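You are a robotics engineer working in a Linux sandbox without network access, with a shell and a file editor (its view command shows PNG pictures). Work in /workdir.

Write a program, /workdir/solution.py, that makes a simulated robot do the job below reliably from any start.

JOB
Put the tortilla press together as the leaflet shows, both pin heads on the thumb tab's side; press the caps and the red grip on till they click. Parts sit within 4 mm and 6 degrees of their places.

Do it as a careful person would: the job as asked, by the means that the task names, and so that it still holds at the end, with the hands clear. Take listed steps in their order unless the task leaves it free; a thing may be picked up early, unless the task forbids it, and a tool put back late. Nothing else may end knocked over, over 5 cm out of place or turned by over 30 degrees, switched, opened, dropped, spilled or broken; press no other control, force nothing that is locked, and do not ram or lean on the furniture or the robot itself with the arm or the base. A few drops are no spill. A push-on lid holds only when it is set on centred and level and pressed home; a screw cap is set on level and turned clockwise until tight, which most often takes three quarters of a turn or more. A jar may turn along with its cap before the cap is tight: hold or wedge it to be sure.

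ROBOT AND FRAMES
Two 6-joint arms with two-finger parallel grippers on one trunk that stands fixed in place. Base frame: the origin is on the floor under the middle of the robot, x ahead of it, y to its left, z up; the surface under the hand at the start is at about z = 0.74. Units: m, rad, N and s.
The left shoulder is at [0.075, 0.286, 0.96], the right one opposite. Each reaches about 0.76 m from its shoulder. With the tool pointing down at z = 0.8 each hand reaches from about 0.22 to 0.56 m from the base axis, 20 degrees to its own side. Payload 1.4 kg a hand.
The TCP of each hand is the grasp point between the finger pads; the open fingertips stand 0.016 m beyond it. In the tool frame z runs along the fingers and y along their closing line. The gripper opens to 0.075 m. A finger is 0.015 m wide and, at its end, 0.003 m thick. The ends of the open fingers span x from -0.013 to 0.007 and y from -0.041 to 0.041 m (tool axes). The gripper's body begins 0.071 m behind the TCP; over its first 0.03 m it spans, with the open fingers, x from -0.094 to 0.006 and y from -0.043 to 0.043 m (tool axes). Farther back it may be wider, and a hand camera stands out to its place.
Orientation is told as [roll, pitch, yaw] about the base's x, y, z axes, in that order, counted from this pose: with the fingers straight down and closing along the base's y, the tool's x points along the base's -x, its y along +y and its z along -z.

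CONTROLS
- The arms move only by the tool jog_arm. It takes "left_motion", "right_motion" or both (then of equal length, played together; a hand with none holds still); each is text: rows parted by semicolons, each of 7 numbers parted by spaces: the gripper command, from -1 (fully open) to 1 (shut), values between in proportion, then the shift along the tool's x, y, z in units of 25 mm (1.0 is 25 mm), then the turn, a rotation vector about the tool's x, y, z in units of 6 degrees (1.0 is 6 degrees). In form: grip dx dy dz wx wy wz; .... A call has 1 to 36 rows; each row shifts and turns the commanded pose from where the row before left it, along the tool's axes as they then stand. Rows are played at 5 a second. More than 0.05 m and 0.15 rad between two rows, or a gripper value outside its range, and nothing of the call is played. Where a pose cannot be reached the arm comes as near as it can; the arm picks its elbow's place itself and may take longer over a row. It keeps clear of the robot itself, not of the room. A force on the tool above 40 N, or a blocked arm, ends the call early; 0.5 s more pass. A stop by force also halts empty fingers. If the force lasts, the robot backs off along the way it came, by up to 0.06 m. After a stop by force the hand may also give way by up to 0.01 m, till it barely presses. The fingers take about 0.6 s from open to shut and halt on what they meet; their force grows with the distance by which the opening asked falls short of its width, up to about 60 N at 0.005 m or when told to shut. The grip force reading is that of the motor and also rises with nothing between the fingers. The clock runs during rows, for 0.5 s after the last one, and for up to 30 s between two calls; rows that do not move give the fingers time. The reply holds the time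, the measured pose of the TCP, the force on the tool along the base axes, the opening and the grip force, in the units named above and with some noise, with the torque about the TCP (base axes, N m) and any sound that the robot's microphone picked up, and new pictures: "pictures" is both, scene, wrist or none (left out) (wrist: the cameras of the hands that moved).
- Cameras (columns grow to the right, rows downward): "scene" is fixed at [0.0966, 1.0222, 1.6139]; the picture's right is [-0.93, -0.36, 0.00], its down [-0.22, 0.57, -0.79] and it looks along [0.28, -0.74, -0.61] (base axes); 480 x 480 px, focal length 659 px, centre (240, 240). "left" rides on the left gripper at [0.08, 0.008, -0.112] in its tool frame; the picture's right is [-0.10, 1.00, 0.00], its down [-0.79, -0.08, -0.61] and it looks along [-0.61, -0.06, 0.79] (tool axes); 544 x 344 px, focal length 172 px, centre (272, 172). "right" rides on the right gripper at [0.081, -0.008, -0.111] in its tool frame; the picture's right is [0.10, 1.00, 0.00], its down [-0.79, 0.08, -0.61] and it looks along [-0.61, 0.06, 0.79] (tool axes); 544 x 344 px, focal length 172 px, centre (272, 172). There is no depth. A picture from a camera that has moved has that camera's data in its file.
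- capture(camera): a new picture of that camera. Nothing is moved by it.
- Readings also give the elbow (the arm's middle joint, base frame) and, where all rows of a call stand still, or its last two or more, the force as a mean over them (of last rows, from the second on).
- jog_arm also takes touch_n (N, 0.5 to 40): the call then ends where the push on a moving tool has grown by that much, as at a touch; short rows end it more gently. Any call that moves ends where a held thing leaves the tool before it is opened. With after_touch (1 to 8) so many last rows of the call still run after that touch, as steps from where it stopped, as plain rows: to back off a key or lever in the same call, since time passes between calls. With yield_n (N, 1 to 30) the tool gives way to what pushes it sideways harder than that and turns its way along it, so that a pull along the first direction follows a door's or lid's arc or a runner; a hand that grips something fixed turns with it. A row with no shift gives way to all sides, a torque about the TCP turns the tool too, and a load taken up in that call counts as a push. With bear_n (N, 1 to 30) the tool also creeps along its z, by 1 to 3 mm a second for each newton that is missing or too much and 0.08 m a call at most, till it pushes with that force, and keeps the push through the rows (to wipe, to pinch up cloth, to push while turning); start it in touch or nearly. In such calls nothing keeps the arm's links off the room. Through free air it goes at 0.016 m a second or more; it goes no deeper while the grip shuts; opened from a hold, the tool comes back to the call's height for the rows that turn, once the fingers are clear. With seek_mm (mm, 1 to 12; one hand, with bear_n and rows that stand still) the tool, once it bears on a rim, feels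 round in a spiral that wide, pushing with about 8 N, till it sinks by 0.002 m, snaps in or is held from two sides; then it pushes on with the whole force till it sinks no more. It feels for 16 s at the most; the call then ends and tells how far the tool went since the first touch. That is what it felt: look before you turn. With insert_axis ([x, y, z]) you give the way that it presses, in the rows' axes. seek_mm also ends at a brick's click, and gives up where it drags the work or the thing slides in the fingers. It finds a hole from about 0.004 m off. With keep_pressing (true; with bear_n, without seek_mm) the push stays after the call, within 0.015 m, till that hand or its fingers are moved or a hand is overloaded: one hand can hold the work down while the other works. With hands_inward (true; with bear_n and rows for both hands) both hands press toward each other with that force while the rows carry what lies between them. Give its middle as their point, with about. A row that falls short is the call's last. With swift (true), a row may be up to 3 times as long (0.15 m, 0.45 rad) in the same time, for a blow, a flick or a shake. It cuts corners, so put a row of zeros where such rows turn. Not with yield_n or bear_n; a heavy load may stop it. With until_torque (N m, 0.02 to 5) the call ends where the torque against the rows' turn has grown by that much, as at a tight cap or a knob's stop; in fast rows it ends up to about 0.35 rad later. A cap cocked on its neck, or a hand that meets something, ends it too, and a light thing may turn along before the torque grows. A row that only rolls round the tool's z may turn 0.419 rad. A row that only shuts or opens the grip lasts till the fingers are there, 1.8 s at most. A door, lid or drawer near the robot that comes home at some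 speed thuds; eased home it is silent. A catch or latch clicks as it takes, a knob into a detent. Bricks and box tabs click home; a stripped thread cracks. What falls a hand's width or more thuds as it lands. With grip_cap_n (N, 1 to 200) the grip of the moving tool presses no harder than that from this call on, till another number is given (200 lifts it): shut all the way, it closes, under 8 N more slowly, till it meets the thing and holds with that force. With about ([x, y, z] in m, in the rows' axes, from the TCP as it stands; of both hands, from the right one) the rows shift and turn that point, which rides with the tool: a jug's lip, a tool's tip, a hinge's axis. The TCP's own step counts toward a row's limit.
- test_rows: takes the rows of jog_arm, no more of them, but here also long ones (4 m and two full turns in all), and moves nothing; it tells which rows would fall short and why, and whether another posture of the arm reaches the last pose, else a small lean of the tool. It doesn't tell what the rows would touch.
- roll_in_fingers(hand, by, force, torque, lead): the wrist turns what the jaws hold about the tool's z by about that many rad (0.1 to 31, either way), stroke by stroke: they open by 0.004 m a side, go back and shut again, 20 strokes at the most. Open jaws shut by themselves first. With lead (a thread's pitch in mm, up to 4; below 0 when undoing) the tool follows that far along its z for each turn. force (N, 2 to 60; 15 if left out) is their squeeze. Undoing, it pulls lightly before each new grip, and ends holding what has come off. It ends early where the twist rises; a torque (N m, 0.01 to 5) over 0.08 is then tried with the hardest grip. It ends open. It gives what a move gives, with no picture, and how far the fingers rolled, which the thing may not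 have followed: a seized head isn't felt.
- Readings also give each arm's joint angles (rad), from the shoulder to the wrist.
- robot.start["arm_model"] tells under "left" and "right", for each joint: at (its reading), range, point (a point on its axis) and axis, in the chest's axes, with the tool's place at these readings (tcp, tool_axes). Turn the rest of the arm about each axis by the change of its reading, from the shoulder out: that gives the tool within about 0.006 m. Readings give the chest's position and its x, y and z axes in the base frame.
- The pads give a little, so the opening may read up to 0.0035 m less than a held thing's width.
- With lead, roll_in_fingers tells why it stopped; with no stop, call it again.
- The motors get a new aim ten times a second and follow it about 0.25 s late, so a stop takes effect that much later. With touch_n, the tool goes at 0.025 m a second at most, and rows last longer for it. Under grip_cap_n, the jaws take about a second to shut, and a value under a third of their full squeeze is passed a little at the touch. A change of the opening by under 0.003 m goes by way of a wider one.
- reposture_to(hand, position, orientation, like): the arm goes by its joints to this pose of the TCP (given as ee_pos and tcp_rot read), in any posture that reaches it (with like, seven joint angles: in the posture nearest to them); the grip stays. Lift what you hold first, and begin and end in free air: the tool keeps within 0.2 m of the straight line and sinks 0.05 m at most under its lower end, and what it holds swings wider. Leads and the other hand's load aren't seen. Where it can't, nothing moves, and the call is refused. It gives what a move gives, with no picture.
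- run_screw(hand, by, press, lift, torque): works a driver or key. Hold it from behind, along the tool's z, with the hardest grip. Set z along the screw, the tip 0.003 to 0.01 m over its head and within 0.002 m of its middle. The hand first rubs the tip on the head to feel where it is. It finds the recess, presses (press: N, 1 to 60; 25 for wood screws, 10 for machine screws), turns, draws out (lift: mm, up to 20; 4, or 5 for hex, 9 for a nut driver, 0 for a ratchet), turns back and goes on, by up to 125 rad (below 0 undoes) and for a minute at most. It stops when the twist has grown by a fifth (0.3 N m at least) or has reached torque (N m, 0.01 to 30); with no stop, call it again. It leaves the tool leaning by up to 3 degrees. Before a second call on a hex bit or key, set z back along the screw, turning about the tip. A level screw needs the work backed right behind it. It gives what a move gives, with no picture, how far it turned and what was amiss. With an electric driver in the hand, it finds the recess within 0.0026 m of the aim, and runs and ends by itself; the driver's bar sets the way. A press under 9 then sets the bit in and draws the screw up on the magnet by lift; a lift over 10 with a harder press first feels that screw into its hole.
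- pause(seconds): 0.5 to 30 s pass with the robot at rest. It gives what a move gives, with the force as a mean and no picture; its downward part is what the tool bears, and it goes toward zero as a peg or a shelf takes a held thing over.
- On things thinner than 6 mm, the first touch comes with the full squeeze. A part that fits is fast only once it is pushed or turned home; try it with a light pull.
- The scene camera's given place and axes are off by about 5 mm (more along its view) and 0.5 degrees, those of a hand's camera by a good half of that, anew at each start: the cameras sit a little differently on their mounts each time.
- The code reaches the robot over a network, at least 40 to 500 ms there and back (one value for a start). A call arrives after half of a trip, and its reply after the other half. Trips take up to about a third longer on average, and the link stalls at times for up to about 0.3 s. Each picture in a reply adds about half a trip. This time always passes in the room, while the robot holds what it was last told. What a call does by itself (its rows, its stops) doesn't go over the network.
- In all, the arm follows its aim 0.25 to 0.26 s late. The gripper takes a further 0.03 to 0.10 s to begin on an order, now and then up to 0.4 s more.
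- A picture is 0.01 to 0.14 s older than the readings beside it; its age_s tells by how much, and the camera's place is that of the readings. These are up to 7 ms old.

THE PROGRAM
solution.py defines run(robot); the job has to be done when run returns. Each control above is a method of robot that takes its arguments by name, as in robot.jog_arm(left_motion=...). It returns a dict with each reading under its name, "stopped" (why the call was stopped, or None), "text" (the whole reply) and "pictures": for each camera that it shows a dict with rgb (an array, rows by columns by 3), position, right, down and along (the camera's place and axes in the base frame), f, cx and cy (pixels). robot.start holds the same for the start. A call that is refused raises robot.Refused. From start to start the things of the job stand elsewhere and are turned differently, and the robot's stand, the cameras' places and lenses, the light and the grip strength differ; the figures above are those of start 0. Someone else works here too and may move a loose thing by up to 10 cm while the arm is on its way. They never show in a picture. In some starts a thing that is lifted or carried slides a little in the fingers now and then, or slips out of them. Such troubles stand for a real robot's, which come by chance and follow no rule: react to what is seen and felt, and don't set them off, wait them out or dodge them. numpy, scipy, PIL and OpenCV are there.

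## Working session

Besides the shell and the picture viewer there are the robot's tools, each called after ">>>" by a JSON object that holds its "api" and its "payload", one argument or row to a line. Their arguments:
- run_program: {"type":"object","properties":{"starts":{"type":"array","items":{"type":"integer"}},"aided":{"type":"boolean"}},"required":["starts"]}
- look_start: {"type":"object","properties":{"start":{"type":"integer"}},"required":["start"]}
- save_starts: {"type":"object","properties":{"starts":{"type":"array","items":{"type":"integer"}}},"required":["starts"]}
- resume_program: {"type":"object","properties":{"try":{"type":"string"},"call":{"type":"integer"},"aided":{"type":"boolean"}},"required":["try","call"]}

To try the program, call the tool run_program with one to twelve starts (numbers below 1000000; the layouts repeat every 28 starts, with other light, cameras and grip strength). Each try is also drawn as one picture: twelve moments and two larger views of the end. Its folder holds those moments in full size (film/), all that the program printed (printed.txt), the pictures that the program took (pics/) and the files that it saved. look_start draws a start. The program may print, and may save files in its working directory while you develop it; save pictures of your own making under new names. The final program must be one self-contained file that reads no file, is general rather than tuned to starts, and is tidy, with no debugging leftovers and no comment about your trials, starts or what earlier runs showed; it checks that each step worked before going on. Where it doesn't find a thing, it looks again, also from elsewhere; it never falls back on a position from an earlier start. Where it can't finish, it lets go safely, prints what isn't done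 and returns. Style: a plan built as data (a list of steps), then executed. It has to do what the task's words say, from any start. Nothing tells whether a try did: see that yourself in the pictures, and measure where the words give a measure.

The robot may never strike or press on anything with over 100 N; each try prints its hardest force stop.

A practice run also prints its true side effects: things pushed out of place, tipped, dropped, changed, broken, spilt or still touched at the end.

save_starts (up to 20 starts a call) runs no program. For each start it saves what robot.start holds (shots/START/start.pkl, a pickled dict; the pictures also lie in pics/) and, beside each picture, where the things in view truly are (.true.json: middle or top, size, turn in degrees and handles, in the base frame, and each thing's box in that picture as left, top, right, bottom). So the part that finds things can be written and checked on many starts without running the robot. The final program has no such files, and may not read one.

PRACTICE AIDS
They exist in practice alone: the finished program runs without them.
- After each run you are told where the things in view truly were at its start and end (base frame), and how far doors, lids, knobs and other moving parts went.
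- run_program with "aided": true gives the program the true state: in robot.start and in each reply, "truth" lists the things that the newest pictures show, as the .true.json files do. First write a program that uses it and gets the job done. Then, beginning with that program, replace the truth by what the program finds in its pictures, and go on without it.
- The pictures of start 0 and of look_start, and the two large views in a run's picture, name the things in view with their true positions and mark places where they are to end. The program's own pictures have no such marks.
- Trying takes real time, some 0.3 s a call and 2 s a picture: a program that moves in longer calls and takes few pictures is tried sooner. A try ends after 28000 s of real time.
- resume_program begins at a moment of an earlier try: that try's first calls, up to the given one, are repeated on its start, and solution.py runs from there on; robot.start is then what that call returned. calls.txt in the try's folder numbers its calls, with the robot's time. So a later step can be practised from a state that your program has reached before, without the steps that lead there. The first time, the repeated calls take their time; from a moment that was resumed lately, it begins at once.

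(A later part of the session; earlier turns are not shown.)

```bash
cd /workdir && cat src/p2_vision.py
```

```text
# ---------------------------------------------------------------- pictures

class Picture:
    """One camera picture with the edge and colour maps that the fits read."""

    def __init__(self, camera, data):
        self.camera, self.rgb, self.f = camera, data["rgb"], data["f"]
        self.centre = np.array([data["cx"], data["cy"]]) - 0.5
        self.size = np.array(self.rgb.shape[1::-1])
        axes = Rotation.from_matrix(np.c_[data["right"], data["down"], data["along"]]).as_matrix()
        self.given_pose = pose(data["position"], axes)
        self.smooth = cv2.GaussianBlur(self.rgb.astype(np.float32), (0, 0), 0.5)
        self.maps = {}

    def project(self, points):
        return points[..., :2] / np.maximum(points[..., 2:], 1e-3) * self.f + self.centre

    def shows(self, points):
        at = self.project(points)
        return (points[..., 2] > 0.02) & (at > 3).all(-1) & (at < self.size - 4).all(-1)

    def cell(self, at):
        """Row and column of the pixels nearest to these places."""
        at = np.clip(np.rint(at).astype(int), 0, self.size - 1)
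        return at[..., 1], at[..., 0]

    def edgelets(self, points, spans):
        """Place, normal and length in the picture of short edge pieces given in the camera's frame."""
        at = self.project(points)
        run = self.project(points + spans) - at
        length = norm(run) + 1e-9
        return at, np.c_[-run[:, 1], run[:, 0]] / length[:, None], np.minimum(length, 5)

    def edge_map(self, spread):
        """For each of twelve directions, how near (within `spread` pixels) an edge of it lies."""
        if not self.maps.get(0):
            log = cv2.GaussianBlur(np.log(self.smooth + 20), (0, 0), 0.7)
            gx, gy = cv2.Sobel(log, -1, 1, 0, scale=1 / 8), cv2.Sobel(log, -1, 0, 1, scale=1 / 8)
            a, b = (gx * gx - gy * gy).mean(2), 2 * (gx * gy).mean(2)
            angle, steep = 0.5 * np.arctan2(b, a), np.sqrt(np.hypot(a, b))
            X, Y = np.meshgrid(*(np.arange(n, dtype=np.float32) for n in self.size))
            near = {k: cv2.remap(steep, X + k * np.cos(angle), Y + k * np.sin(angle), cv2.INTER_LINEAR) for k in (-2, -1, 1, 2)}
            peak = (steep - np.minimum(near[2], near[-2])).clip(0) * (steep >= np.maximum(near[1], near[-1]))
            edge = peak ** 2 / (peak ** 2 + 0.012 ** 2)
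            self.maps[0] = [(edge * np.exp(-(np.sin(angle - k * np.pi / 12) / 0.27) ** 2)).astype(np.float32) for k in range(12)]
        if spread not in self.maps:
            disc = cv2.getStructuringElement(cv2.MORPH_ELLIPSE, (2 * spread + 1,) * 2)
            self.maps[spread] = np.array([cv2.GaussianBlur(cv2.dilate(m, disc), (0, 0), 0.8 * spread) for m in self.maps[0]])
        return self.maps[spread]

    def edge_score(self, at, normals, spread):
        direction = np.rint(np.arctan2(normals[:, 1], normals[:, 0]) * 12 / np.pi).astype(int) % 12
        return self.edge_map(spread)[(direction, *self.cell(at))].mean(-1)

    def colour_map(self, colour):
        if colour not in self.maps:
            pixels = self.smooth[::4, ::4].reshape(-1, 3) + 1
            pale = pixels[(pixels.min(1) > 0.55 * pixels.max(1)) & (pixels.sum(1) > np.median(pixels.sum(1)))]
            white = np.median(pale, 0) if len(pale) > 50 else np.full(3, 190.0)
            r, g, b = np.moveaxis((self.smooth + 2) / white, 2, 0)
            yellow = cv2.GaussianBlur((2 * g - r - b) / (r + g + b + 0.3), (0, 0), 0.8).clip(0, 0.25)
            around = cv2.medianBlur((1000 * yellow).astype(np.uint8), 51).clip(25, 70) / 1000
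            self.maps.update(red=(g < 0.55 * r) & (b > 0.7 * g) & (r > 0.25), black=(r < 0.42) & (g < 0.42) & (b > 0.65 * r),
                             brass=cv2.dilate((yellow - around - 0.015) / 0.04, np.ones((3, 3))).clip(0, 1))
        return self.maps[colour]

    def nearest_edges(self, at, normals, tolerance):
        """How far along its normal each place lies from the likeliest edge, and how clear that edge is."""
        s = np.arange(-3 * tolerance - 1.5, 3 * tolerance + 1.6, 0.5)
        profile = 0
        for k in (-1, 0, 1):
            q = (at + k * normals[:, ::-1] * [1, -1])[:, None] + normals[:, None] * s[:, None]
            profile = profile + cv2.remap(self.smooth, q.astype(np.float32), None, cv2.INTER_CUBIC,
                                          borderMode=cv2.BORDER_REPLICATE) / 3
        steep = np.sqrt((((profile[:, 2:] - profile[:, :-2]) / (profile.mean(1, keepdims=True) + 20)) ** 2).mean(2))
        a, b, c = steep[:, :-2], steep[:, 1:-1], steep[:, 2:]
        is_peak = (b > a) & (b >= c)
        offset = np.where(is_peak, s[2:-2] + 0.25 * (a - c) / np.minimum(a - 2 * b + c, -1e-9), 0)
        clear = is_peak * b ** 2 / (b ** 2 + 0.02 ** 2)
        merit = clear * (b / steep.max(1, keepdims=True).clip(1e-6)) ** 0.7 * np.exp(-0.5 * (offset / (1.5 * tolerance)) ** 2)
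        best = np.arange(len(at)), merit.argmax(1)
        return offset[best], clear[best]

    def motion(self, A, points):
        """How the pictures of a thing's points move with a twist of the thing; A is its pose in the camera."""
        seen = apply(A, points)
        rate = np.zeros((len(points), 2, 3))
        rate[:, 0, 0] = rate[:, 1, 1] = 1
        rate[:, :, 2] = -seen[:, :2] / seen[:, 2:]
        rate = (rate * (self.f / seen[:, 2])[:, None, None]) @ A[:3, :3]
        return np.concatenate([rate, np.cross(points[:, None], rate)], 2)

    def edge_equations(self, A, points, spans, tolerance):
        """Normal equations for the twist that lays a thing's edges on the picture's, and the share that matches."""
        seen = apply(A, points)
        at, normals, length = self.edgelets(seen, spans @ A[:3, :3].T)
        blur = np.hypot(0.75, 0.35 * MM * self.f / seen[:, 2].clip(0.04))
        offset, clear = self.nearest_edges(at, normals, tolerance * np.median(blur) / 0.8)
        J = np.einsum("ni,nij->nj", normals, self.motion(A, points))
        weight = 0.3 * length * clear / blur ** 2 / (1 + (offset / (blur * tolerance)) ** 2) ** 2
        match = np.average(clear * np.exp(-0.5 * (offset / blur) ** 2), weights=length)
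        return J.T @ (J * weight[:, None]), J.T @ (weight * offset), match


def nominal_mount(hand):
    vector = {"left": [-0.4965, -0.5476, 1.602], "right": [-0.5334, -0.484, 1.4157]}[hand]
    return pose([0.08, 0.008 * SIDE[hand], -0.1113], turn(vector))


def true_mount(picture, gap):
    """The camera's pose in the tool's frame, from the outline of the fingers; None if it does not show."""
    points, spans = [], []
    for outline in (FINGER_BACK, FINGER_FRONT):
        for side in (-1, 1):
            P = finger_points(outline, side, gap)
            for a, b in zip(P, P[1:]):
                points += [a + (b - a) * t for t in (0.1, 0.3, 0.5, 0.7, 0.9)]
                spans += [(b - a) / 5] * 5
    points, spans, nominal = np.array(points), np.array(spans), inv(nominal_mount(picture.camera))
    at, normals, _ = picture.edgelets(apply(nominal, points), spans @ nominal[:3, :3].T)
    grid = np.stack(np.meshgrid(*[np.arange(-8, 9) * MM] * 3), -1).reshape(-1, 3)
    score = picture.edge_score(at + np.einsum("nij,gj->gni", picture.motion(nominal, points)[:, :, :3], grid), normals, 1)
    x = np.r_[grid[np.argmax(score - (norm(grid) / 0.03) ** 2)], 0, 0, 0]
    prior = np.diag(1 / np.array([3 * MM] * 3 + [0.2 * DEG] * 3) ** 2)
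    for tolerance in (1.5, 1, 1, 1):
        H, b, match = picture.edge_equations(nominal @ twist(x), points, spans, tolerance)
        x += np.linalg.solve(H + prior, b - prior @ x)
    return inv(nominal @ twist(x)) if match > 0.7 else None


# ---------------------------------------------------------------- what is known of the world

def spread_of(x, y, z, roll, pitch, yaw):
    """The root of a pose's covariance, from deviations in mm and degrees."""
    return np.diag([x * MM, y * MM, z * MM, roll * DEG, pitch * DEG, yaw * DEG])


def fading(A, B):
    """The share of a hand's own pose error that stays the same from one pose to another."""
    way = twist_of(inv(A) @ B)
    return np.exp(-(norm(way[:3]) / 0.35) ** 2 - (norm(way[3:]) / 1.2) ** 2)


class Frame:
    """A pose, given in its parent's frame, with six places in the filter's state for its error."""

    def __init__(self, index, shape=None):
        self.slot, self.shape = slice(6 * index, 6 * index + 6), shape
        self.local, self.parent, self.known, self.freedom = np.eye(4), None, False, np.zeros((6, 6))


class World:
    """A Kalman filter over the poses of the things, the hands and the joints' offsets."""

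    FIT_SPREAD = spread_of(0.15, 0.15, 0.15, 0.1, 0.1, 0.1)
    HAND_SPREAD = spread_of(4, 4, 4, 0.9, 0.9, 0.9)
    GOOD_MATCH = 0.45

    def __init__(self, things):
        names = [*HANDS, *(hand + " joints" for hand in HANDS), *things]
        self.frames = {name: Frame(i, SHAPES[things[name]] if name in things else None) for i, name in enumerate(names)}
        self.things = list(things)
        self.x, self.P = np.zeros(6 * len(names)), np.zeros((6 * len(names),) * 2)
        self.mount = {hand: nominal_mount(hand) for hand in HANDS}
        self.joint_map, self.gripper, self.last_seen, self.usual = {}, {}, {}, {}
        self.rng = np.random.default_rng(0)
        for hand in HANDS:
            self.loosen(hand, self.HAND_SPREAD)
            self.loosen(hand + " joints", np.diag([0.7, 2, 3, 3.5, 1.5, 1.7]) * DEG)

    def loosen(self, name, spread):
        slot = self.frames[name].slot
        self.P[slot, slot] += spread @ spread.T

    def put(self, name, T, spread, parent=None):
        """Sets a thing's pose (given in the room) anew; the spread also tells how it may move there later."""
        frame = self.frames[name]
        frame.local, frame.parent, frame.known = inv(self.pose(parent)) @ T if parent else T, parent, True
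        self.x[frame.slot] = self.P[frame.slot] = self.P[:, frame.slot] = 0
        frame.freedom = spread
        self.loosen(name, spread)

    def knows(self, name):
        frame = self.frames[name]
        return frame.known and (frame.parent not in self.things or self.knows(frame.parent))

    def middle(self, name):
        return apply(self.pose(name), self.frames[name].shape.middle)

    def hand_moved(self, hand, reading, joint_map, gap):
        self.frames[hand].local, self.joint_map[hand], self.gripper[hand] = reading, joint_map, hand_solids(gap)
        self.last_seen.setdefault(hand, reading)

    def catch_up(self):
        """The part of a hand's error that joint offsets do not explain fades with the way that it has gone."""
        for hand in HANDS:
            frame, before = self.frames[hand], self.last_seen[hand]
            keep, play = fading(before, frame.local), min(1.0, norm(before[:3, 3] - frame.local[:3, 3]) / 0.001)
            self.x[frame.slot] *= keep
            self.P[frame.slot] *= keep
            self.P[:, frame.slot] *= keep
            self.loosen(hand, self.HAND_SPREAD * np.sqrt(1 - keep ** 2 + 0.15 * play ** 2))
            self.last_seen[hand] = frame.local

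    def error(self, name):
        frame = self.frames[name]
        if name not in HANDS:
            return self.x[frame.slot]
        offsets = self.x[self.frames[name + " joints"].slot]
        return self.x[frame.slot] * fading(self.last_seen[name], frame.local) + self.joint_map[name] @ offsets

    def pose(self, name, within=None):
        frame = self.frames[name]
        T = frame.local @ twist(self.error(name))
        T = self.pose(frame.parent) @ T if frame.parent else T
        return inv(self.pose(within)) @ T if within else T

    def camera(self, hand):
        return self.pose(hand) @ self.mount[hand]

    def sway(self, name):
        """How a frame's pose moves with the state, as a twist in the room's axes."""
        frame, A = self.frames[name], adjoint(self.pose(name))
        J = self.sway(frame.parent) if frame.parent else np.zeros((6, len(self.x)))
        J[:, frame.slot] += A
        if name in HANDS:
            J[:, self.frames[name + " joints"].slot] += A @ self.joint_map[name]
        return J

    def relative_sway(self, name, other):
        return adjoint(inv(self.pose(name))) @ (self.sway(name) - self.sway(other))

    def assume(self, rate, error, deviation):
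        """Takes as measured that a figure, which moves with the state at this rate, is zero."""
        gain = self.P @ rate / (rate @ self.P @ rate + deviation ** 2)
        self.x, self.P = self.x - gain * error, self.P - np.outer(gain, rate @ self.P)

    def solids(self):
        hands = [(hand, self.gripper[hand]) for hand in HANDS]
        return hands + [(name, self.frames[name].shape.solids) for name in self.things if self.knows(name)]

    def in_view(self, picture, name):
        """The edge points of a thing that nothing known hides from the camera."""
        shape, camera, T = self.frames[name].shape, self.camera(picture.camera), self.pose(name)
        i = shape.edges_facing(apply(inv(T), camera[:3, 3]))
        i = i[picture.shows(apply(inv(camera) @ T, shape.points[i]))]
        for other, solids in self.solids():
            into = inv(self.pose(other))
            i = i[~hidden_by(solids, apply(into, camera[:3, 3]), apply(into @ T, shape.points[i]))]
        return shape.points[i], shape.spans[i]

    def _views(self, picture, names):
        """For each thing of which enough is in view: its edge points, their spans and their length in pixels."""
        views = {}
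        for name in names:
            points, spans = self.in_view(picture, name)
            A = inv(self.camera(picture.camera)) @ self.pose(name)
            length = picture.edgelets(apply(A, points), spans @ A[:3, :3].T)[2]
            if length.sum() > 20:
                views[name] = points, spans, length
        return views

    def _rough_fit(self, picture, names, prior_state):
        """Searches the few directions of the state that move the edges most, from coarse to fine."""
        views = self._views(picture, names)
        if not views:
            return
        values, vectors = np.linalg.eigh(self.P)
        root = vectors * np.sqrt(values.clip(0))
        share = min(1.0, 220 / sum(len(points) for points, _, _ in views.values()))
        parts = []
        for name, (points, spans, length) in views.items():
            i = self.rng.choice(len(points), max(6, int(share * len(points))), p=length / length.sum())
            A = inv(self.camera(picture.camera)) @ self.pose(name)
            parts.append((*picture.edgelets(apply(A, points[i]), spans[i] @ A[:3, :3].T)[:2],
                          picture.motion(A, points[i]) @ self.relative_sway(name, picture.camera)))
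        at, normals, motion = map(np.concatenate, zip(*parts))
        _, size, modes = np.linalg.svd((motion @ root).reshape(2 * len(at), -1) / np.sqrt(len(at)), full_matrices=False)
        if size[0] < 0.8:
            return
        size, modes = size[:8].clip(1e-3), root @ modes[:8].T
        at, motion = at + motion @ (prior_state - self.x), (motion @ modes).reshape(2 * len(at), -1)
        tries = self.rng.normal(size=(3000 if size[0] > 4 else 600, len(size))) * 1.2
        for spread in [s for s in (8, 8, 5, 5, 3, 3, 2, 2, 1, 1, 1) if s <= max(1, 0.6 * size[0])]:
            score = picture.edge_score(at + (tries @ motion.T).reshape(len(tries), -1, 2), normals, spread)
            best = tries[np.argsort(0.004 * (tries ** 2).sum(1) - score)[:50]]
            a, b, c = best[self.rng.integers(0, 50, (3, 800))]
            tries = np.r_[best, a + 0.5 * (b - c) + self.rng.normal(size=a.shape) * np.minimum(0.4 * spread / size, 0.3)]
        self.x = prior_state + modes @ best[0]

    def _fine_fit(self, pictures, names, prior_state, tolerances):
        """The iterated Kalman update; gives the matching share of each thing's edges in each picture, and the covariance."""
        views, matches, gain = [], {}, self.P
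        for k, tolerance in enumerate(tolerances):
            if k in (0, 2):
                views = [(picture, *view) for picture in pictures for view in self._views(picture, names[picture]).items()]
            information, pull, matches = np.zeros_like(self.P), np.zeros_like(self.x), {}
            for picture, name, (points, spans, _) in views:
                A = inv(self.camera(picture.camera)) @ self.pose(name)
                H, b, matches[picture, name] = picture.edge_equations(A, points, spans, tolerance)
                J = self.relative_sway(name, picture.camera)
                soften = J.T @ np.linalg.inv(np.eye(6) + H @ self.FIT_SPREAD ** 2)
                information += soften @ H @ J
                pull += soften @ b
            gain = np.linalg.solve(np.eye(len(self.x)) + self.P @ information, self.P)
            self.x = prior_state + gain @ (pull + information @ (self.x - prior_state))
        return matches, (gain + gain.T) / 2

    def _fit_one(self, picture, names):
        """Updates the state from those of the things that match a picture; gives the match of each in view."""
        prior_state, result = self.x.copy(), {}
        while names:
            for _ in range(2):
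                self._rough_fit(picture, names, prior_state)
            matches, P = self._fine_fit([picture], {picture: names}, prior_state, (2, 1.4, 1, 1))
            result.update(matches)
            if matches and min(matches.values()) >= self.GOOD_MATCH:
                self.P = P
                break
            self.x = prior_state.copy()
            names = [key[1] for key in matches if key != min(matches, key=matches.get)]
        return result

    def fit(self, pictures, names):
        """Fits things to pictures that were taken together, one after the other and then all at once."""
        self.catch_up()
        prior_state, prior_spread, result = self.x.copy(), self.P.copy(), {}
        for picture in pictures:
            result.update(self._fit_one(picture, [name for name in names if self.knows(name)]))
        if len(pictures) > 1:
            good = {picture: [name for name in names if result.get((picture, name), 0) >= self.GOOD_MATCH] for picture in pictures}
            self.P = prior_spread
            matches, self.P = self._fine_fit(pictures, good, prior_state, (1.2, 1))
            result.update(matches)
        return result

    def company(self, wanted):
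        """These things, the parts that are on them, and the loose things that lie near those of them that are loose."""
        loose = [name for name in self.things if self.frames[name].parent is None and name != "base"]
        return [name for name in self.things if name in wanted or self.frames[name].parent in wanted or name in loose
                and any(norm(self.middle(name) - self.middle(other)) < 0.13 for other in wanted if other in loose)]

    def observe(self, pictures, wanted):
        """Fits things, if need be on the guess that they have moved; gives the best match of each."""
        self.catch_up()
        before, best = (self.x.copy(), self.P.copy()), None
        for doubt in (0, 1.5, 4):
            self.x, self.P = before[0].copy(), before[1].copy()
            for name in wanted:
                self.loosen(name, doubt * self.frames[name].freedom)
            matches = {(picture, name): match * min(1, self.colour_share(picture, name) / 0.3)
                       for (picture, name), match in self.fit(pictures, self.company(wanted)).items() if name in wanted}
            merit = sum(match for match in matches.values() if match >= self.GOOD_MATCH)
            if best is None or merit > best[0] + 0.06:
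                best = merit, matches, self.x, self.P
            if all(match > min(self.usual.get((picture.camera, name), 0.8) - 0.04, 0.8) for (picture, name), match in best[1].items()):
                break
            if doubt and all(match >= self.frames[name].shape.sure for (_, name), match in best[1].items()):
                break
        _, matches, self.x, self.P = best
        self.usual.update({(picture.camera, name): match for (picture, name), match in matches.items()})
        return {name: max(matches.get((picture, name), 0) for picture in pictures) for name in wanted}

    def _is_free(self, name, middles):
        """For places of a thing's middle, whether no other thing of its kind is known to lie there."""
        shape, free = self.frames[name].shape, np.ones(len(middles), bool)
        for other in self.things:
            if other != name and self.knows(other) and self.frames[other].shape is shape:
                free &= norm(middles[:, None] - apply(self.pose(other), shape.probes)).min(1) > 0.016
        return free

    def _candidates(self, picture, name, height, yaws, radius):
        """The poses lying level below the camera whose edges and colour match the picture best."""
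        shape, camera = self.frames[name].shape, self.camera(picture.camera)
        into, tile, found = inv(camera), 0.1, []
        for corner in np.stack(np.meshgrid(*[np.arange(-4, 5) * tile] * 2), -1).reshape(-1, 2):
            middle = np.r_[camera[:2, 3] + corner, height]
            if norm(corner - [0.1, 0]) > radius:
                continue
            steps = np.arange(-tile / 2, tile / 2, 3 * MM if shape.colour else 4 * MM)
            grid = np.stack(np.meshgrid(steps, steps, [0.0]), -1).reshape(-1, 3)
            grid = grid[picture.shows(apply(into, middle + grid))]
            for hand in HANDS:
                back = inv(self.pose(hand))
                grid = grid[~hidden_by(self.gripper[hand], apply(back, camera[:3, 3]), apply(back, middle + grid))]
            for yaw in yaws:
                T = shift(*middle) @ spin(z=yaw)
                A, offsets, bonus = into @ T, grid, 0
                if shape.colour:
                    probes = apply(A, shape.probes) + (grid @ into[:3, :3].T)[:, None]
                    bonus = picture.colour_map(shape.colour)[picture.cell(picture.project(probes))].mean(1)
                    likely = (bonus > 0.4) & self._is_free(name, grid + apply(T, shape.middle))
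                    offsets, bonus = grid[likely], bonus[likely]
                if len(offsets) == 0:
                    continue
                eye = inv(A)[:3, 3]
                i = self.rng.permutation(shape.edges_facing(eye))[:200]
                i = i[~hidden_by(shape.solids, eye, shape.points[i])]
                points = apply(A, shape.points[i])
                normals = picture.edgelets(points, shape.spans[i] @ A[:3, :3].T)[1]
                at = picture.project(points + (offsets @ into[:3, :3].T)[:, None])
                score = picture.edge_score(at, normals, 2) + 0.5 * bonus
                found.append((score.max(), shift(*offsets[score.argmax()]) @ T))
        return [T for _, T in sorted(found, key=lambda item: -item[0])]

    def colour_share(self, picture, name):
        shape, A = self.frames[name].shape, inv(self.camera(picture.camera)) @ self.pose(name)
        if not shape.colour:
            return 1.0
        return picture.colour_map(shape.colour)[picture.cell(picture.project(apply(A, shape.probes)))].mean()

    def _put_as_seen(self, picture, name, T, spread):
        """Sets a thing's pose so that its place in the picture is known, but not its place in the room."""
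        self.put(name, T, spread + spread_of(60, 60, 0, 0, 0, 15))
        motion = picture.motion(inv(self.camera(picture.camera)) @ T, self.frames[name].shape.points[::7]).reshape(-1, 6)
        J = self.relative_sway(name, picture.camera)
        information = J.T @ (motion.T @ motion / len(motion) / 2 ** 2) @ J
        self.P = np.linalg.solve(np.eye(len(self.x)) + self.P @ information, self.P)

    def find(self, picture, name, height, yaws, radius, spread):
        """Searches a picture for a thing whose place is not known; tells whether it was found."""
        self.catch_up()
        frame, before, tried, results = self.frames[name], (self.x.copy(), self.P.copy()), [], []
        for T in self._candidates(picture, name, height, yaws, radius):
            if any(norm(twist_of(inv(T) @ other) * [1, 1, 1, 0, 0, 0.05]) < 0.02 for other in tried):
                continue
            tried.append(T)
            self._put_as_seen(picture, name, T, spread)
            match, T_fitted = self.fit([picture], [name]).get((picture, name), 0), self.pose(name)
            whole = len(self.in_view(picture, name)[0]) / len(frame.shape.edges_facing(
                apply(inv(T_fitted), self.camera(picture.camera)[:3, 3])))
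            match *= min(1, whole / 0.5) * min(1, self.colour_share(picture, name) / 0.7)
            results.append((match * self._is_free(name, apply(T_fitted, [frame.shape.middle]))[0], T, self.x, self.P))
            self.x, self.P = before[0].copy(), before[1].copy()
            if len(tried) == 5:
                break
        match, *state = max(results, key=lambda result: result[0], default=[0])
        frame.known, frame.freedom = match > frame.shape.sure, spread
        if frame.known:
            frame.local, self.x, self.P = state
            self.loosen(name, 0.5 * spread)
        return frame.known
```

```bash
cd /workdir && cat src/p3_arm.py
```

```text
# ---------------------------------------------------------------- arms

class Arm:
    """One arm: its kinematics, its newest readings and the joint angles that it was last told."""

    JOINTS = [0, 1, 3, 4, 5, 6]
    BACKLASH = np.array([2.5, 0.8, 0, 0, 1, 1]) * 0.001  # how far each link may trail its motor
    PLAY = np.array([4.5, 20, 12, 9.5, 11, 9.5]) * 0.001 + BACKLASH  # how far it trails its aim, with friction
    STIFFNESS = np.array([80, 80, 80, 16, 11, 10.0])  # N m per rad

    def __init__(self, start, hand):
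        model, chest = start["arm_model"][hand], np.array(start["chest position"])
        self.zero, limits, points, axes = (np.array(model[key])[self.JOINTS] for key in ("at", "range", "point", "axis"))
        self.hand, self.points, self.axes = hand, points + chest, axes / norm(axes)[:, None]
        self.low, self.high = limits[:, 0] + [0.1, 0.1, 0.35, 0.06, 0.1, 0.06], limits[:, 1] - 0.06
        self.tool = pose(model["tcp"] + chest, Rotation.from_matrix(np.transpose(model["tool_axes"])).as_matrix())
        self.motors, self.slack = self.zero, np.zeros(6)
        self.read(start)
        self.tool_in_camera = inv(Picture(hand, start["pictures"][hand]).given_pose) @ self.reading
        self.aim, self.lead, self.grip = self.q.copy(), np.zeros(6), -1.0
        self.weight, self.weight_point = 0.0, np.zeros(3)

    def read(self, reply):
        value = {key[len(self.hand) + 1:]: reply[key] for key in reply if key.startswith(self.hand + "_")}
        self.reading = shift(*value["ee_pos"]) @ tool_turn(*value["tcp_rot"])
        motors = np.array(value["joint angles"])[self.JOINTS]
        self.slack = (self.slack + self.motors - motors).clip(-self.BACKLASH, self.BACKLASH)
        self.motors, self.q, self.gap = motors, motors + self.slack, value["finger_gap"]

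    def forward(self, q):
        """The tool's pose, and its twist (in its own axes) for a turn of each joint."""
        T, screws = np.eye(4), []
        for point, axis, R in zip(self.points, self.axes, turn(self.axes * (q - self.zero)[:, None])):
            direction = T[:3, :3] @ axis
            screws.append(np.r_[np.cross(apply(T, point), direction), direction])
            T = T @ pose(point - R @ point, R)
        T = T @ self.tool
        return T, adjoint(inv(T)) @ np.transpose(screws)

    def inverse(self, goal, q=None):
        """The joint angles for a pose, or None where it is out of reach."""
        q, weight = self.zero if q is None else q, np.array([1, 1, 1, 0.2, 0.2, 0.2])
        for _ in range(40):
            T, J = self.forward(q)
            error, J = twist_of(inv(T) @ goal) * weight, J * weight[:, None]
            if norm(error) < 0.02 * MM:
                return q
            step = J.T @ np.linalg.solve(J @ J.T + 2e-5 * np.eye(6), error)
            q = np.clip(q + step * min(1, 0.4 / np.abs(step).max()), self.low, self.high)
        return None

    def give(self, force, point):
        """How far the aims must lead the joints for a force (in the room's axes) at a point of the tool."""
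        T, J = self.forward(self.q)
        force = T[:3, :3].T @ force
        return J.T @ np.r_[force, np.cross(point, force)] / self.STIFFNESS

    def aims_along(self, path, push=0.0, share=1.0):
        """Aims that make the joints follow a path: where one turns back, its aim crosses the friction's play.

        They stay so near to the path that a hand that is held up presses with little more than `push` N.
        """
        aims, first, borne = [], self.lead, self.give(self.weight * UP, self.weight_point)
        room = 1.8 * self.PLAY + 0.006 + push * norm(self.forward(self.q)[1][:3].T) / self.STIFFNESS + 0.4 * np.abs(borne)
        for before, q in zip([self.q, *path], path):
            self.lead = (self.lead + (q - before) / 0.0008).clip(-1, 1)
            aims.append(q + (self.aim - self.q + share * (self.lead - first) * self.PLAY).clip(borne - room, borne + room))
        return aims

    def in_short_steps(self, aims):
        """The aims, with more put between those that lie too far apart for one row."""
        short = []
        for a, b in zip([self.aim, *aims], aims):
            way = twist_of(inv(self.forward(a)[0]) @ self.forward(b)[0])
            count = int(max(norm(way[:3]) / 0.042, norm(way[3:]) / 0.13)) + 1
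            short += [a + (b - a) * (k + 1) / count for k in range(count)]
        return short

    def rows(self, aims):
        poses = [self.forward(q)[0] for q in (self.aim, *aims)]
        steps = [twist_of(inv(a) @ b) / np.repeat([25 * MM, 6 * DEG], 3) for a, b in zip(poses, poses[1:])]
        return ";".join(" ".join("%.4f" % v for v in (self.grip, *step)) for step in steps)


class Rig:
    """The robot and what it knows: moves to true poses, grips and looks."""

    SAFE_HEIGHT = TABLE + 0.14

    def __init__(self, robot, things):
        self.robot, self.world, self.clicks = robot, World(things), 0
        self.arms = {hand: Arm(robot.start, hand) for hand in HANDS}
        self.held, self.mounts = {}, {hand: [] for hand in HANDS}
        self.take(robot.start)
        for hand in HANDS:
            self.calibrate(Picture(hand, robot.start["pictures"][hand]))

    def take(self, reply):
        for hand, arm in self.arms.items():
            arm.read(reply)
            self.moved(hand)
        self.listen(reply)
        return reply

    def listen(self, reply):
        self.clicks += any("heard" in line and ("snap" in line or "click" in line) for line in reply["text"].splitlines())

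    def moved(self, hand):
        arm = self.arms[hand]
        joint_map = arm.forward(arm.q)[1]
        self.world.hand_moved(hand, arm.reading @ twist(joint_map @ arm.slack), joint_map, arm.gap)

    # ---- seeing

    def calibrate(self, picture):
        mount = true_mount(picture, self.arms[picture.camera].gap)
        if mount is not None:
            nominal = nominal_mount(picture.camera)
            self.mounts[picture.camera].append(twist_of(inv(nominal) @ mount))
            self.world.mount[picture.camera] = nominal @ twist(np.median(self.mounts[picture.camera], 0))

    def picture(self, hand):
        reply = self.robot.capture(camera=hand)
        self.listen(reply)
        picture = Picture(hand, reply["pictures"][hand])
        self.arms[hand].reading = picture.given_pose @ self.arms[hand].tool_in_camera
        self.moved(hand)
        return picture

    def look(self, hands, *names):
        """Takes a picture with each of the hands; each of the things has to show in one of them."""
        for name, match in self.world.observe([self.picture(hand) for hand in hands], names).items():
            if match < max(World.GOOD_MATCH, self.world.frames[name].shape.sure - 0.1):
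                raise NotSeen(name)

    # ---- moving

    def joints_for(self, hand, goal, q=None):
        """The joint angles at which the hand is expected to be truly at a pose, or None."""
        arm, world = self.arms[hand], self.world
        offsets = world.x[world.frames[hand + " joints"].slot]
        here = arm.forward(arm.q + offsets)[0]
        rest = twist_of(inv(here) @ world.pose(hand)) * fading(here, goal)
        q = arm.inverse(goal @ inv(twist(rest)), q if q is None else q + offsets)
        return q if q is None else q - offsets

    def reach(self, hand, goal, q=None):
        q = self.joints_for(hand, goal, q)
        if q is None:
            raise Trouble(f"the {hand} hand does not reach there")
        return q

    def reposture(self, hand, goal):
        """A move by the joints through free air, after which the robot's aim is known exactly."""
        arm, q = self.arms[hand], self.reach(hand, goal)
        T = arm.forward(q)[0]
        orientation = Rotation.from_matrix((T @ inv(FINGERS_DOWN))[:3, :3]).as_euler("xyz")
        lead = ((q - arm.q) / 0.05).clip(-1, 1)
        self.take(self.robot.reposture_to(hand=hand, position=T[:3, 3].tolist(), orientation=orientation.tolist(),
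                                          like=np.insert(q, 2, 0).tolist()))
        arm.aim, arm.lead = q, lead
        self.play(hand, [q] * 2)

    def play(self, hand, aims):
        """Sends aims to the robot as rows, and checks that they were played and that nothing was lost."""
        arm = self.arms[hand]
        aims = arm.in_short_steps(aims)
        for k in range(0, len(aims), 36):
            reply = self.take(self.robot.jog_arm(**{hand + "_motion": arm.rows(aims[k:k + 36])}, pictures="none"))
            arm.aim, cut_short = aims[k:k + 36][-1], reply["stopped"] or "out of reach" in reply["text"]
            if cut_short:
                arm.aim, arm.lead = (arm.motors, np.zeros(6)) if reply["stopped"] else (arm.q + arm.lead * arm.PLAY, arm.lead)
            for holder, (name, width) in self.held.items():
                if self.arms[holder].gap < width - 4 * MM:
                    raise Slipped(holder, name)
            if cut_short:
                raise Trouble(f"the {hand} hand was held back on its way")

    def ease(self, hand, aim, shares=(0.5, 0.85, 1, 1)):
        start = self.arms[hand].aim
        self.play(hand, [start + (aim - start) * share for share in shares])

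    def line(self, hand, start, goal, q, step):
        """Joint angles along a straight way between two true poses, beginning near q."""
        way, path = twist_of(inv(start) @ goal), []
        count = int(max(norm(way[:3]) / (step * MM), norm(way[3:]) / min(0.09, 6 * step * MM))) + 1
        for k in range(count):
            q = self.reach(hand, between(start, goal, (k + 1) / count), q)
            path.append(q)
        return path

    def glide(self, hand, goal, step=12, push=0.0):
        """A straight move to a true pose, by `step` mm a row."""
        arm = self.arms[hand]
        path = self.line(hand, self.world.pose(hand), goal, arm.q, step)
        self.play(hand, arm.aims_along(path + path[-1:], push))

    def above(self, hand, T):
        """The pose over this one at the safe height, or as near to that as the hand reaches."""
        for rise in np.arange(self.SAFE_HEIGHT - T[2, 3], 0, -0.01):
            if self.joints_for(hand, shift(z=rise) @ T) is not None:
                return shift(z=rise) @ T
        return T

    def travel(self, hand, goal):
        """A long move: straight up, across by the joints, straight down."""
        arm, here, step = self.arms[hand], self.world.pose(hand), 18 if hand in self.held else 26
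        first, last = self.above(hand, here), self.above(hand, goal)
        path, end = self.line(hand, here, first, arm.q, step), self.reach(hand, last)
        start = path[-1]
        floor = min(arm.forward(q)[0][2, 3] for q in (start, end))
        count = int(max(norm(last[:3, 3] - first[:3, 3]) / (step * MM), np.abs(end - start).max() / 0.09)) + 1
        for k in range(1, count + 1):
            q = start + (end - start) * k / count
            T = arm.forward(q)[0]
            raised = arm.inverse(shift(z=max(0, floor - T[2, 3])) @ T, q)
            path.append(q if raised is None else raised)
        path += self.line(hand, last, goal, end, 15)
        self.play(hand, arm.aims_along(path + path[-1:]))

    def miss(self, hand, goal, point=(0, 0, 0)):
        """How far (mm) a point of the tool is from where it should be; a degree counts as 0.7 mm."""
        T = self.world.pose(hand)
        return norm(np.r_[apply(T, point) - apply(goal, point), 0.04 * turn_of(T[:3, :3] @ goal[:3, :3].T)]) / MM

    def trim(self, hand, goal, tolerance, point=(0, 0, 0), nudges=7):
        """Nudges the hand until it rests at a pose."""
        arm = self.arms[hand]
        for k in range(nudges):
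            if self.miss(hand, goal, point) < tolerance * (1 + 0.1 * k):
                break
            before = arm.q
            self.ease(hand, arm.aims_along([before + 0.9 * (self.reach(hand, goal, before) - before)], share=0.7)[0])
            arm.lead = arm.lead * np.where(np.abs(arm.q - before) < 0.0015, 0.8, 1)

    def steer(self, hand, goal, look, tolerance, point=(0, 0, 0), step=8, rounds=3):
        """Moves and looks in turn until the hand is seen at goal(); gives the miss that is left (mm)."""
        if self.miss(hand, goal()) > 6:
            self.glide(hand, goal(), step)
            look()
        for k in range(rounds):
            if self.miss(hand, goal(), point) < tolerance * (1 + 0.2 * k):
                break
            self.trim(hand, goal(), 0.8 * tolerance, point)
            look()
        return self.miss(hand, goal(), point)

    def feed(self, hand, line, point, mouth, end, look):
        """Pushes the hand along line(way) till `end` mm are left, or till it is stuck.

        Till `mouth` mm are left it steers, and feels round on a rim that it meets. From there on the bore
        leads the way: the hand only pushes, harder and with a wiggle where it sticks.
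        """
        def way_now():
            a, b = apply(line(0), point), apply(line(1), point)
            return (apply(self.world.pose(hand), point) - a) @ (b - a) / MM ** 2

        arm, force, bias, stalls, was_inside = self.arms[hand], 0.0, np.zeros(6), 0, False
        for k in range(80):
            way, axis = way_now(), (line(0) - line(1))[:3, 3] / MM
            inside = way < mouth - 4
            stalls, was_inside = stalls * (inside == was_inside), inside
            if way < end + 0.5 or stalls > (22 if not inside else 10 if way > end + 2.5 else 1):
                break
            if inside:
                step, bias, aside = min(8, way - end + 0.5), 0.4 * bias, np.eye(4)
                push = force * (axis + 0.5 * (stalls > 1) * turn(axis * 2.4 * stalls) @ UP)
            else:
                spot = max(0, stalls - 1) // 2
                step, push = 2.5, force * axis
                aside = shift(*turn(axis * 2.4 * spot) @ UP * np.sqrt(spot) * MM)
                bias += 0.6 * (k > 0) * (self.reach(hand, aside @ line(way), arm.q) - arm.q)
                bias = bias.clip(-arm.PLAY, arm.PLAY)
            q = self.reach(hand, aside @ line(way - step), arm.q)
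            arm.lead = ((q - arm.q) / 0.002).clip(-1, 1)
            self.ease(hand, q + arm.lead * arm.PLAY + bias + arm.give(push, point), (0.3, 0.6, 0.85, 1, 1))
            if k % 2 or force > 3:
                look()
            if way - way_now() < 0.25 * step:
                stalls, force = stalls + 1, min(force + 1.2, 7) if inside else min(force + 0.5, 1.5)
            else:
                stalls, force = stalls * (not inside and way < mouth + 2), 0.7 * force
        look()

    def lean(self, hand, force, point):
        """Makes the hand push harder by a force (in the room's axes) at a point of the tool."""
        arm = self.arms[hand]
        self.ease(hand, arm.aim + arm.give(force, point), (0.25, 0.5, 0.75, 1, 1))

    def relax(self, hand):
        """Takes all push off the hand, where it stands."""
        arm = self.arms[hand]
        self.ease(hand, arm.q, (0.2, 0.4, 0.6, 0.8, 1, 1))
        arm.lead, arm.weight = np.zeros(6), 0.0

    def open_to(self, hand, gap):
        """Sets the fingers' opening (mm); zero shuts them."""
        arm = self.arms[hand]
        arm.grip = 1 - 2 * gap / 75
        self.play(hand, [arm.aim] * 4)
```

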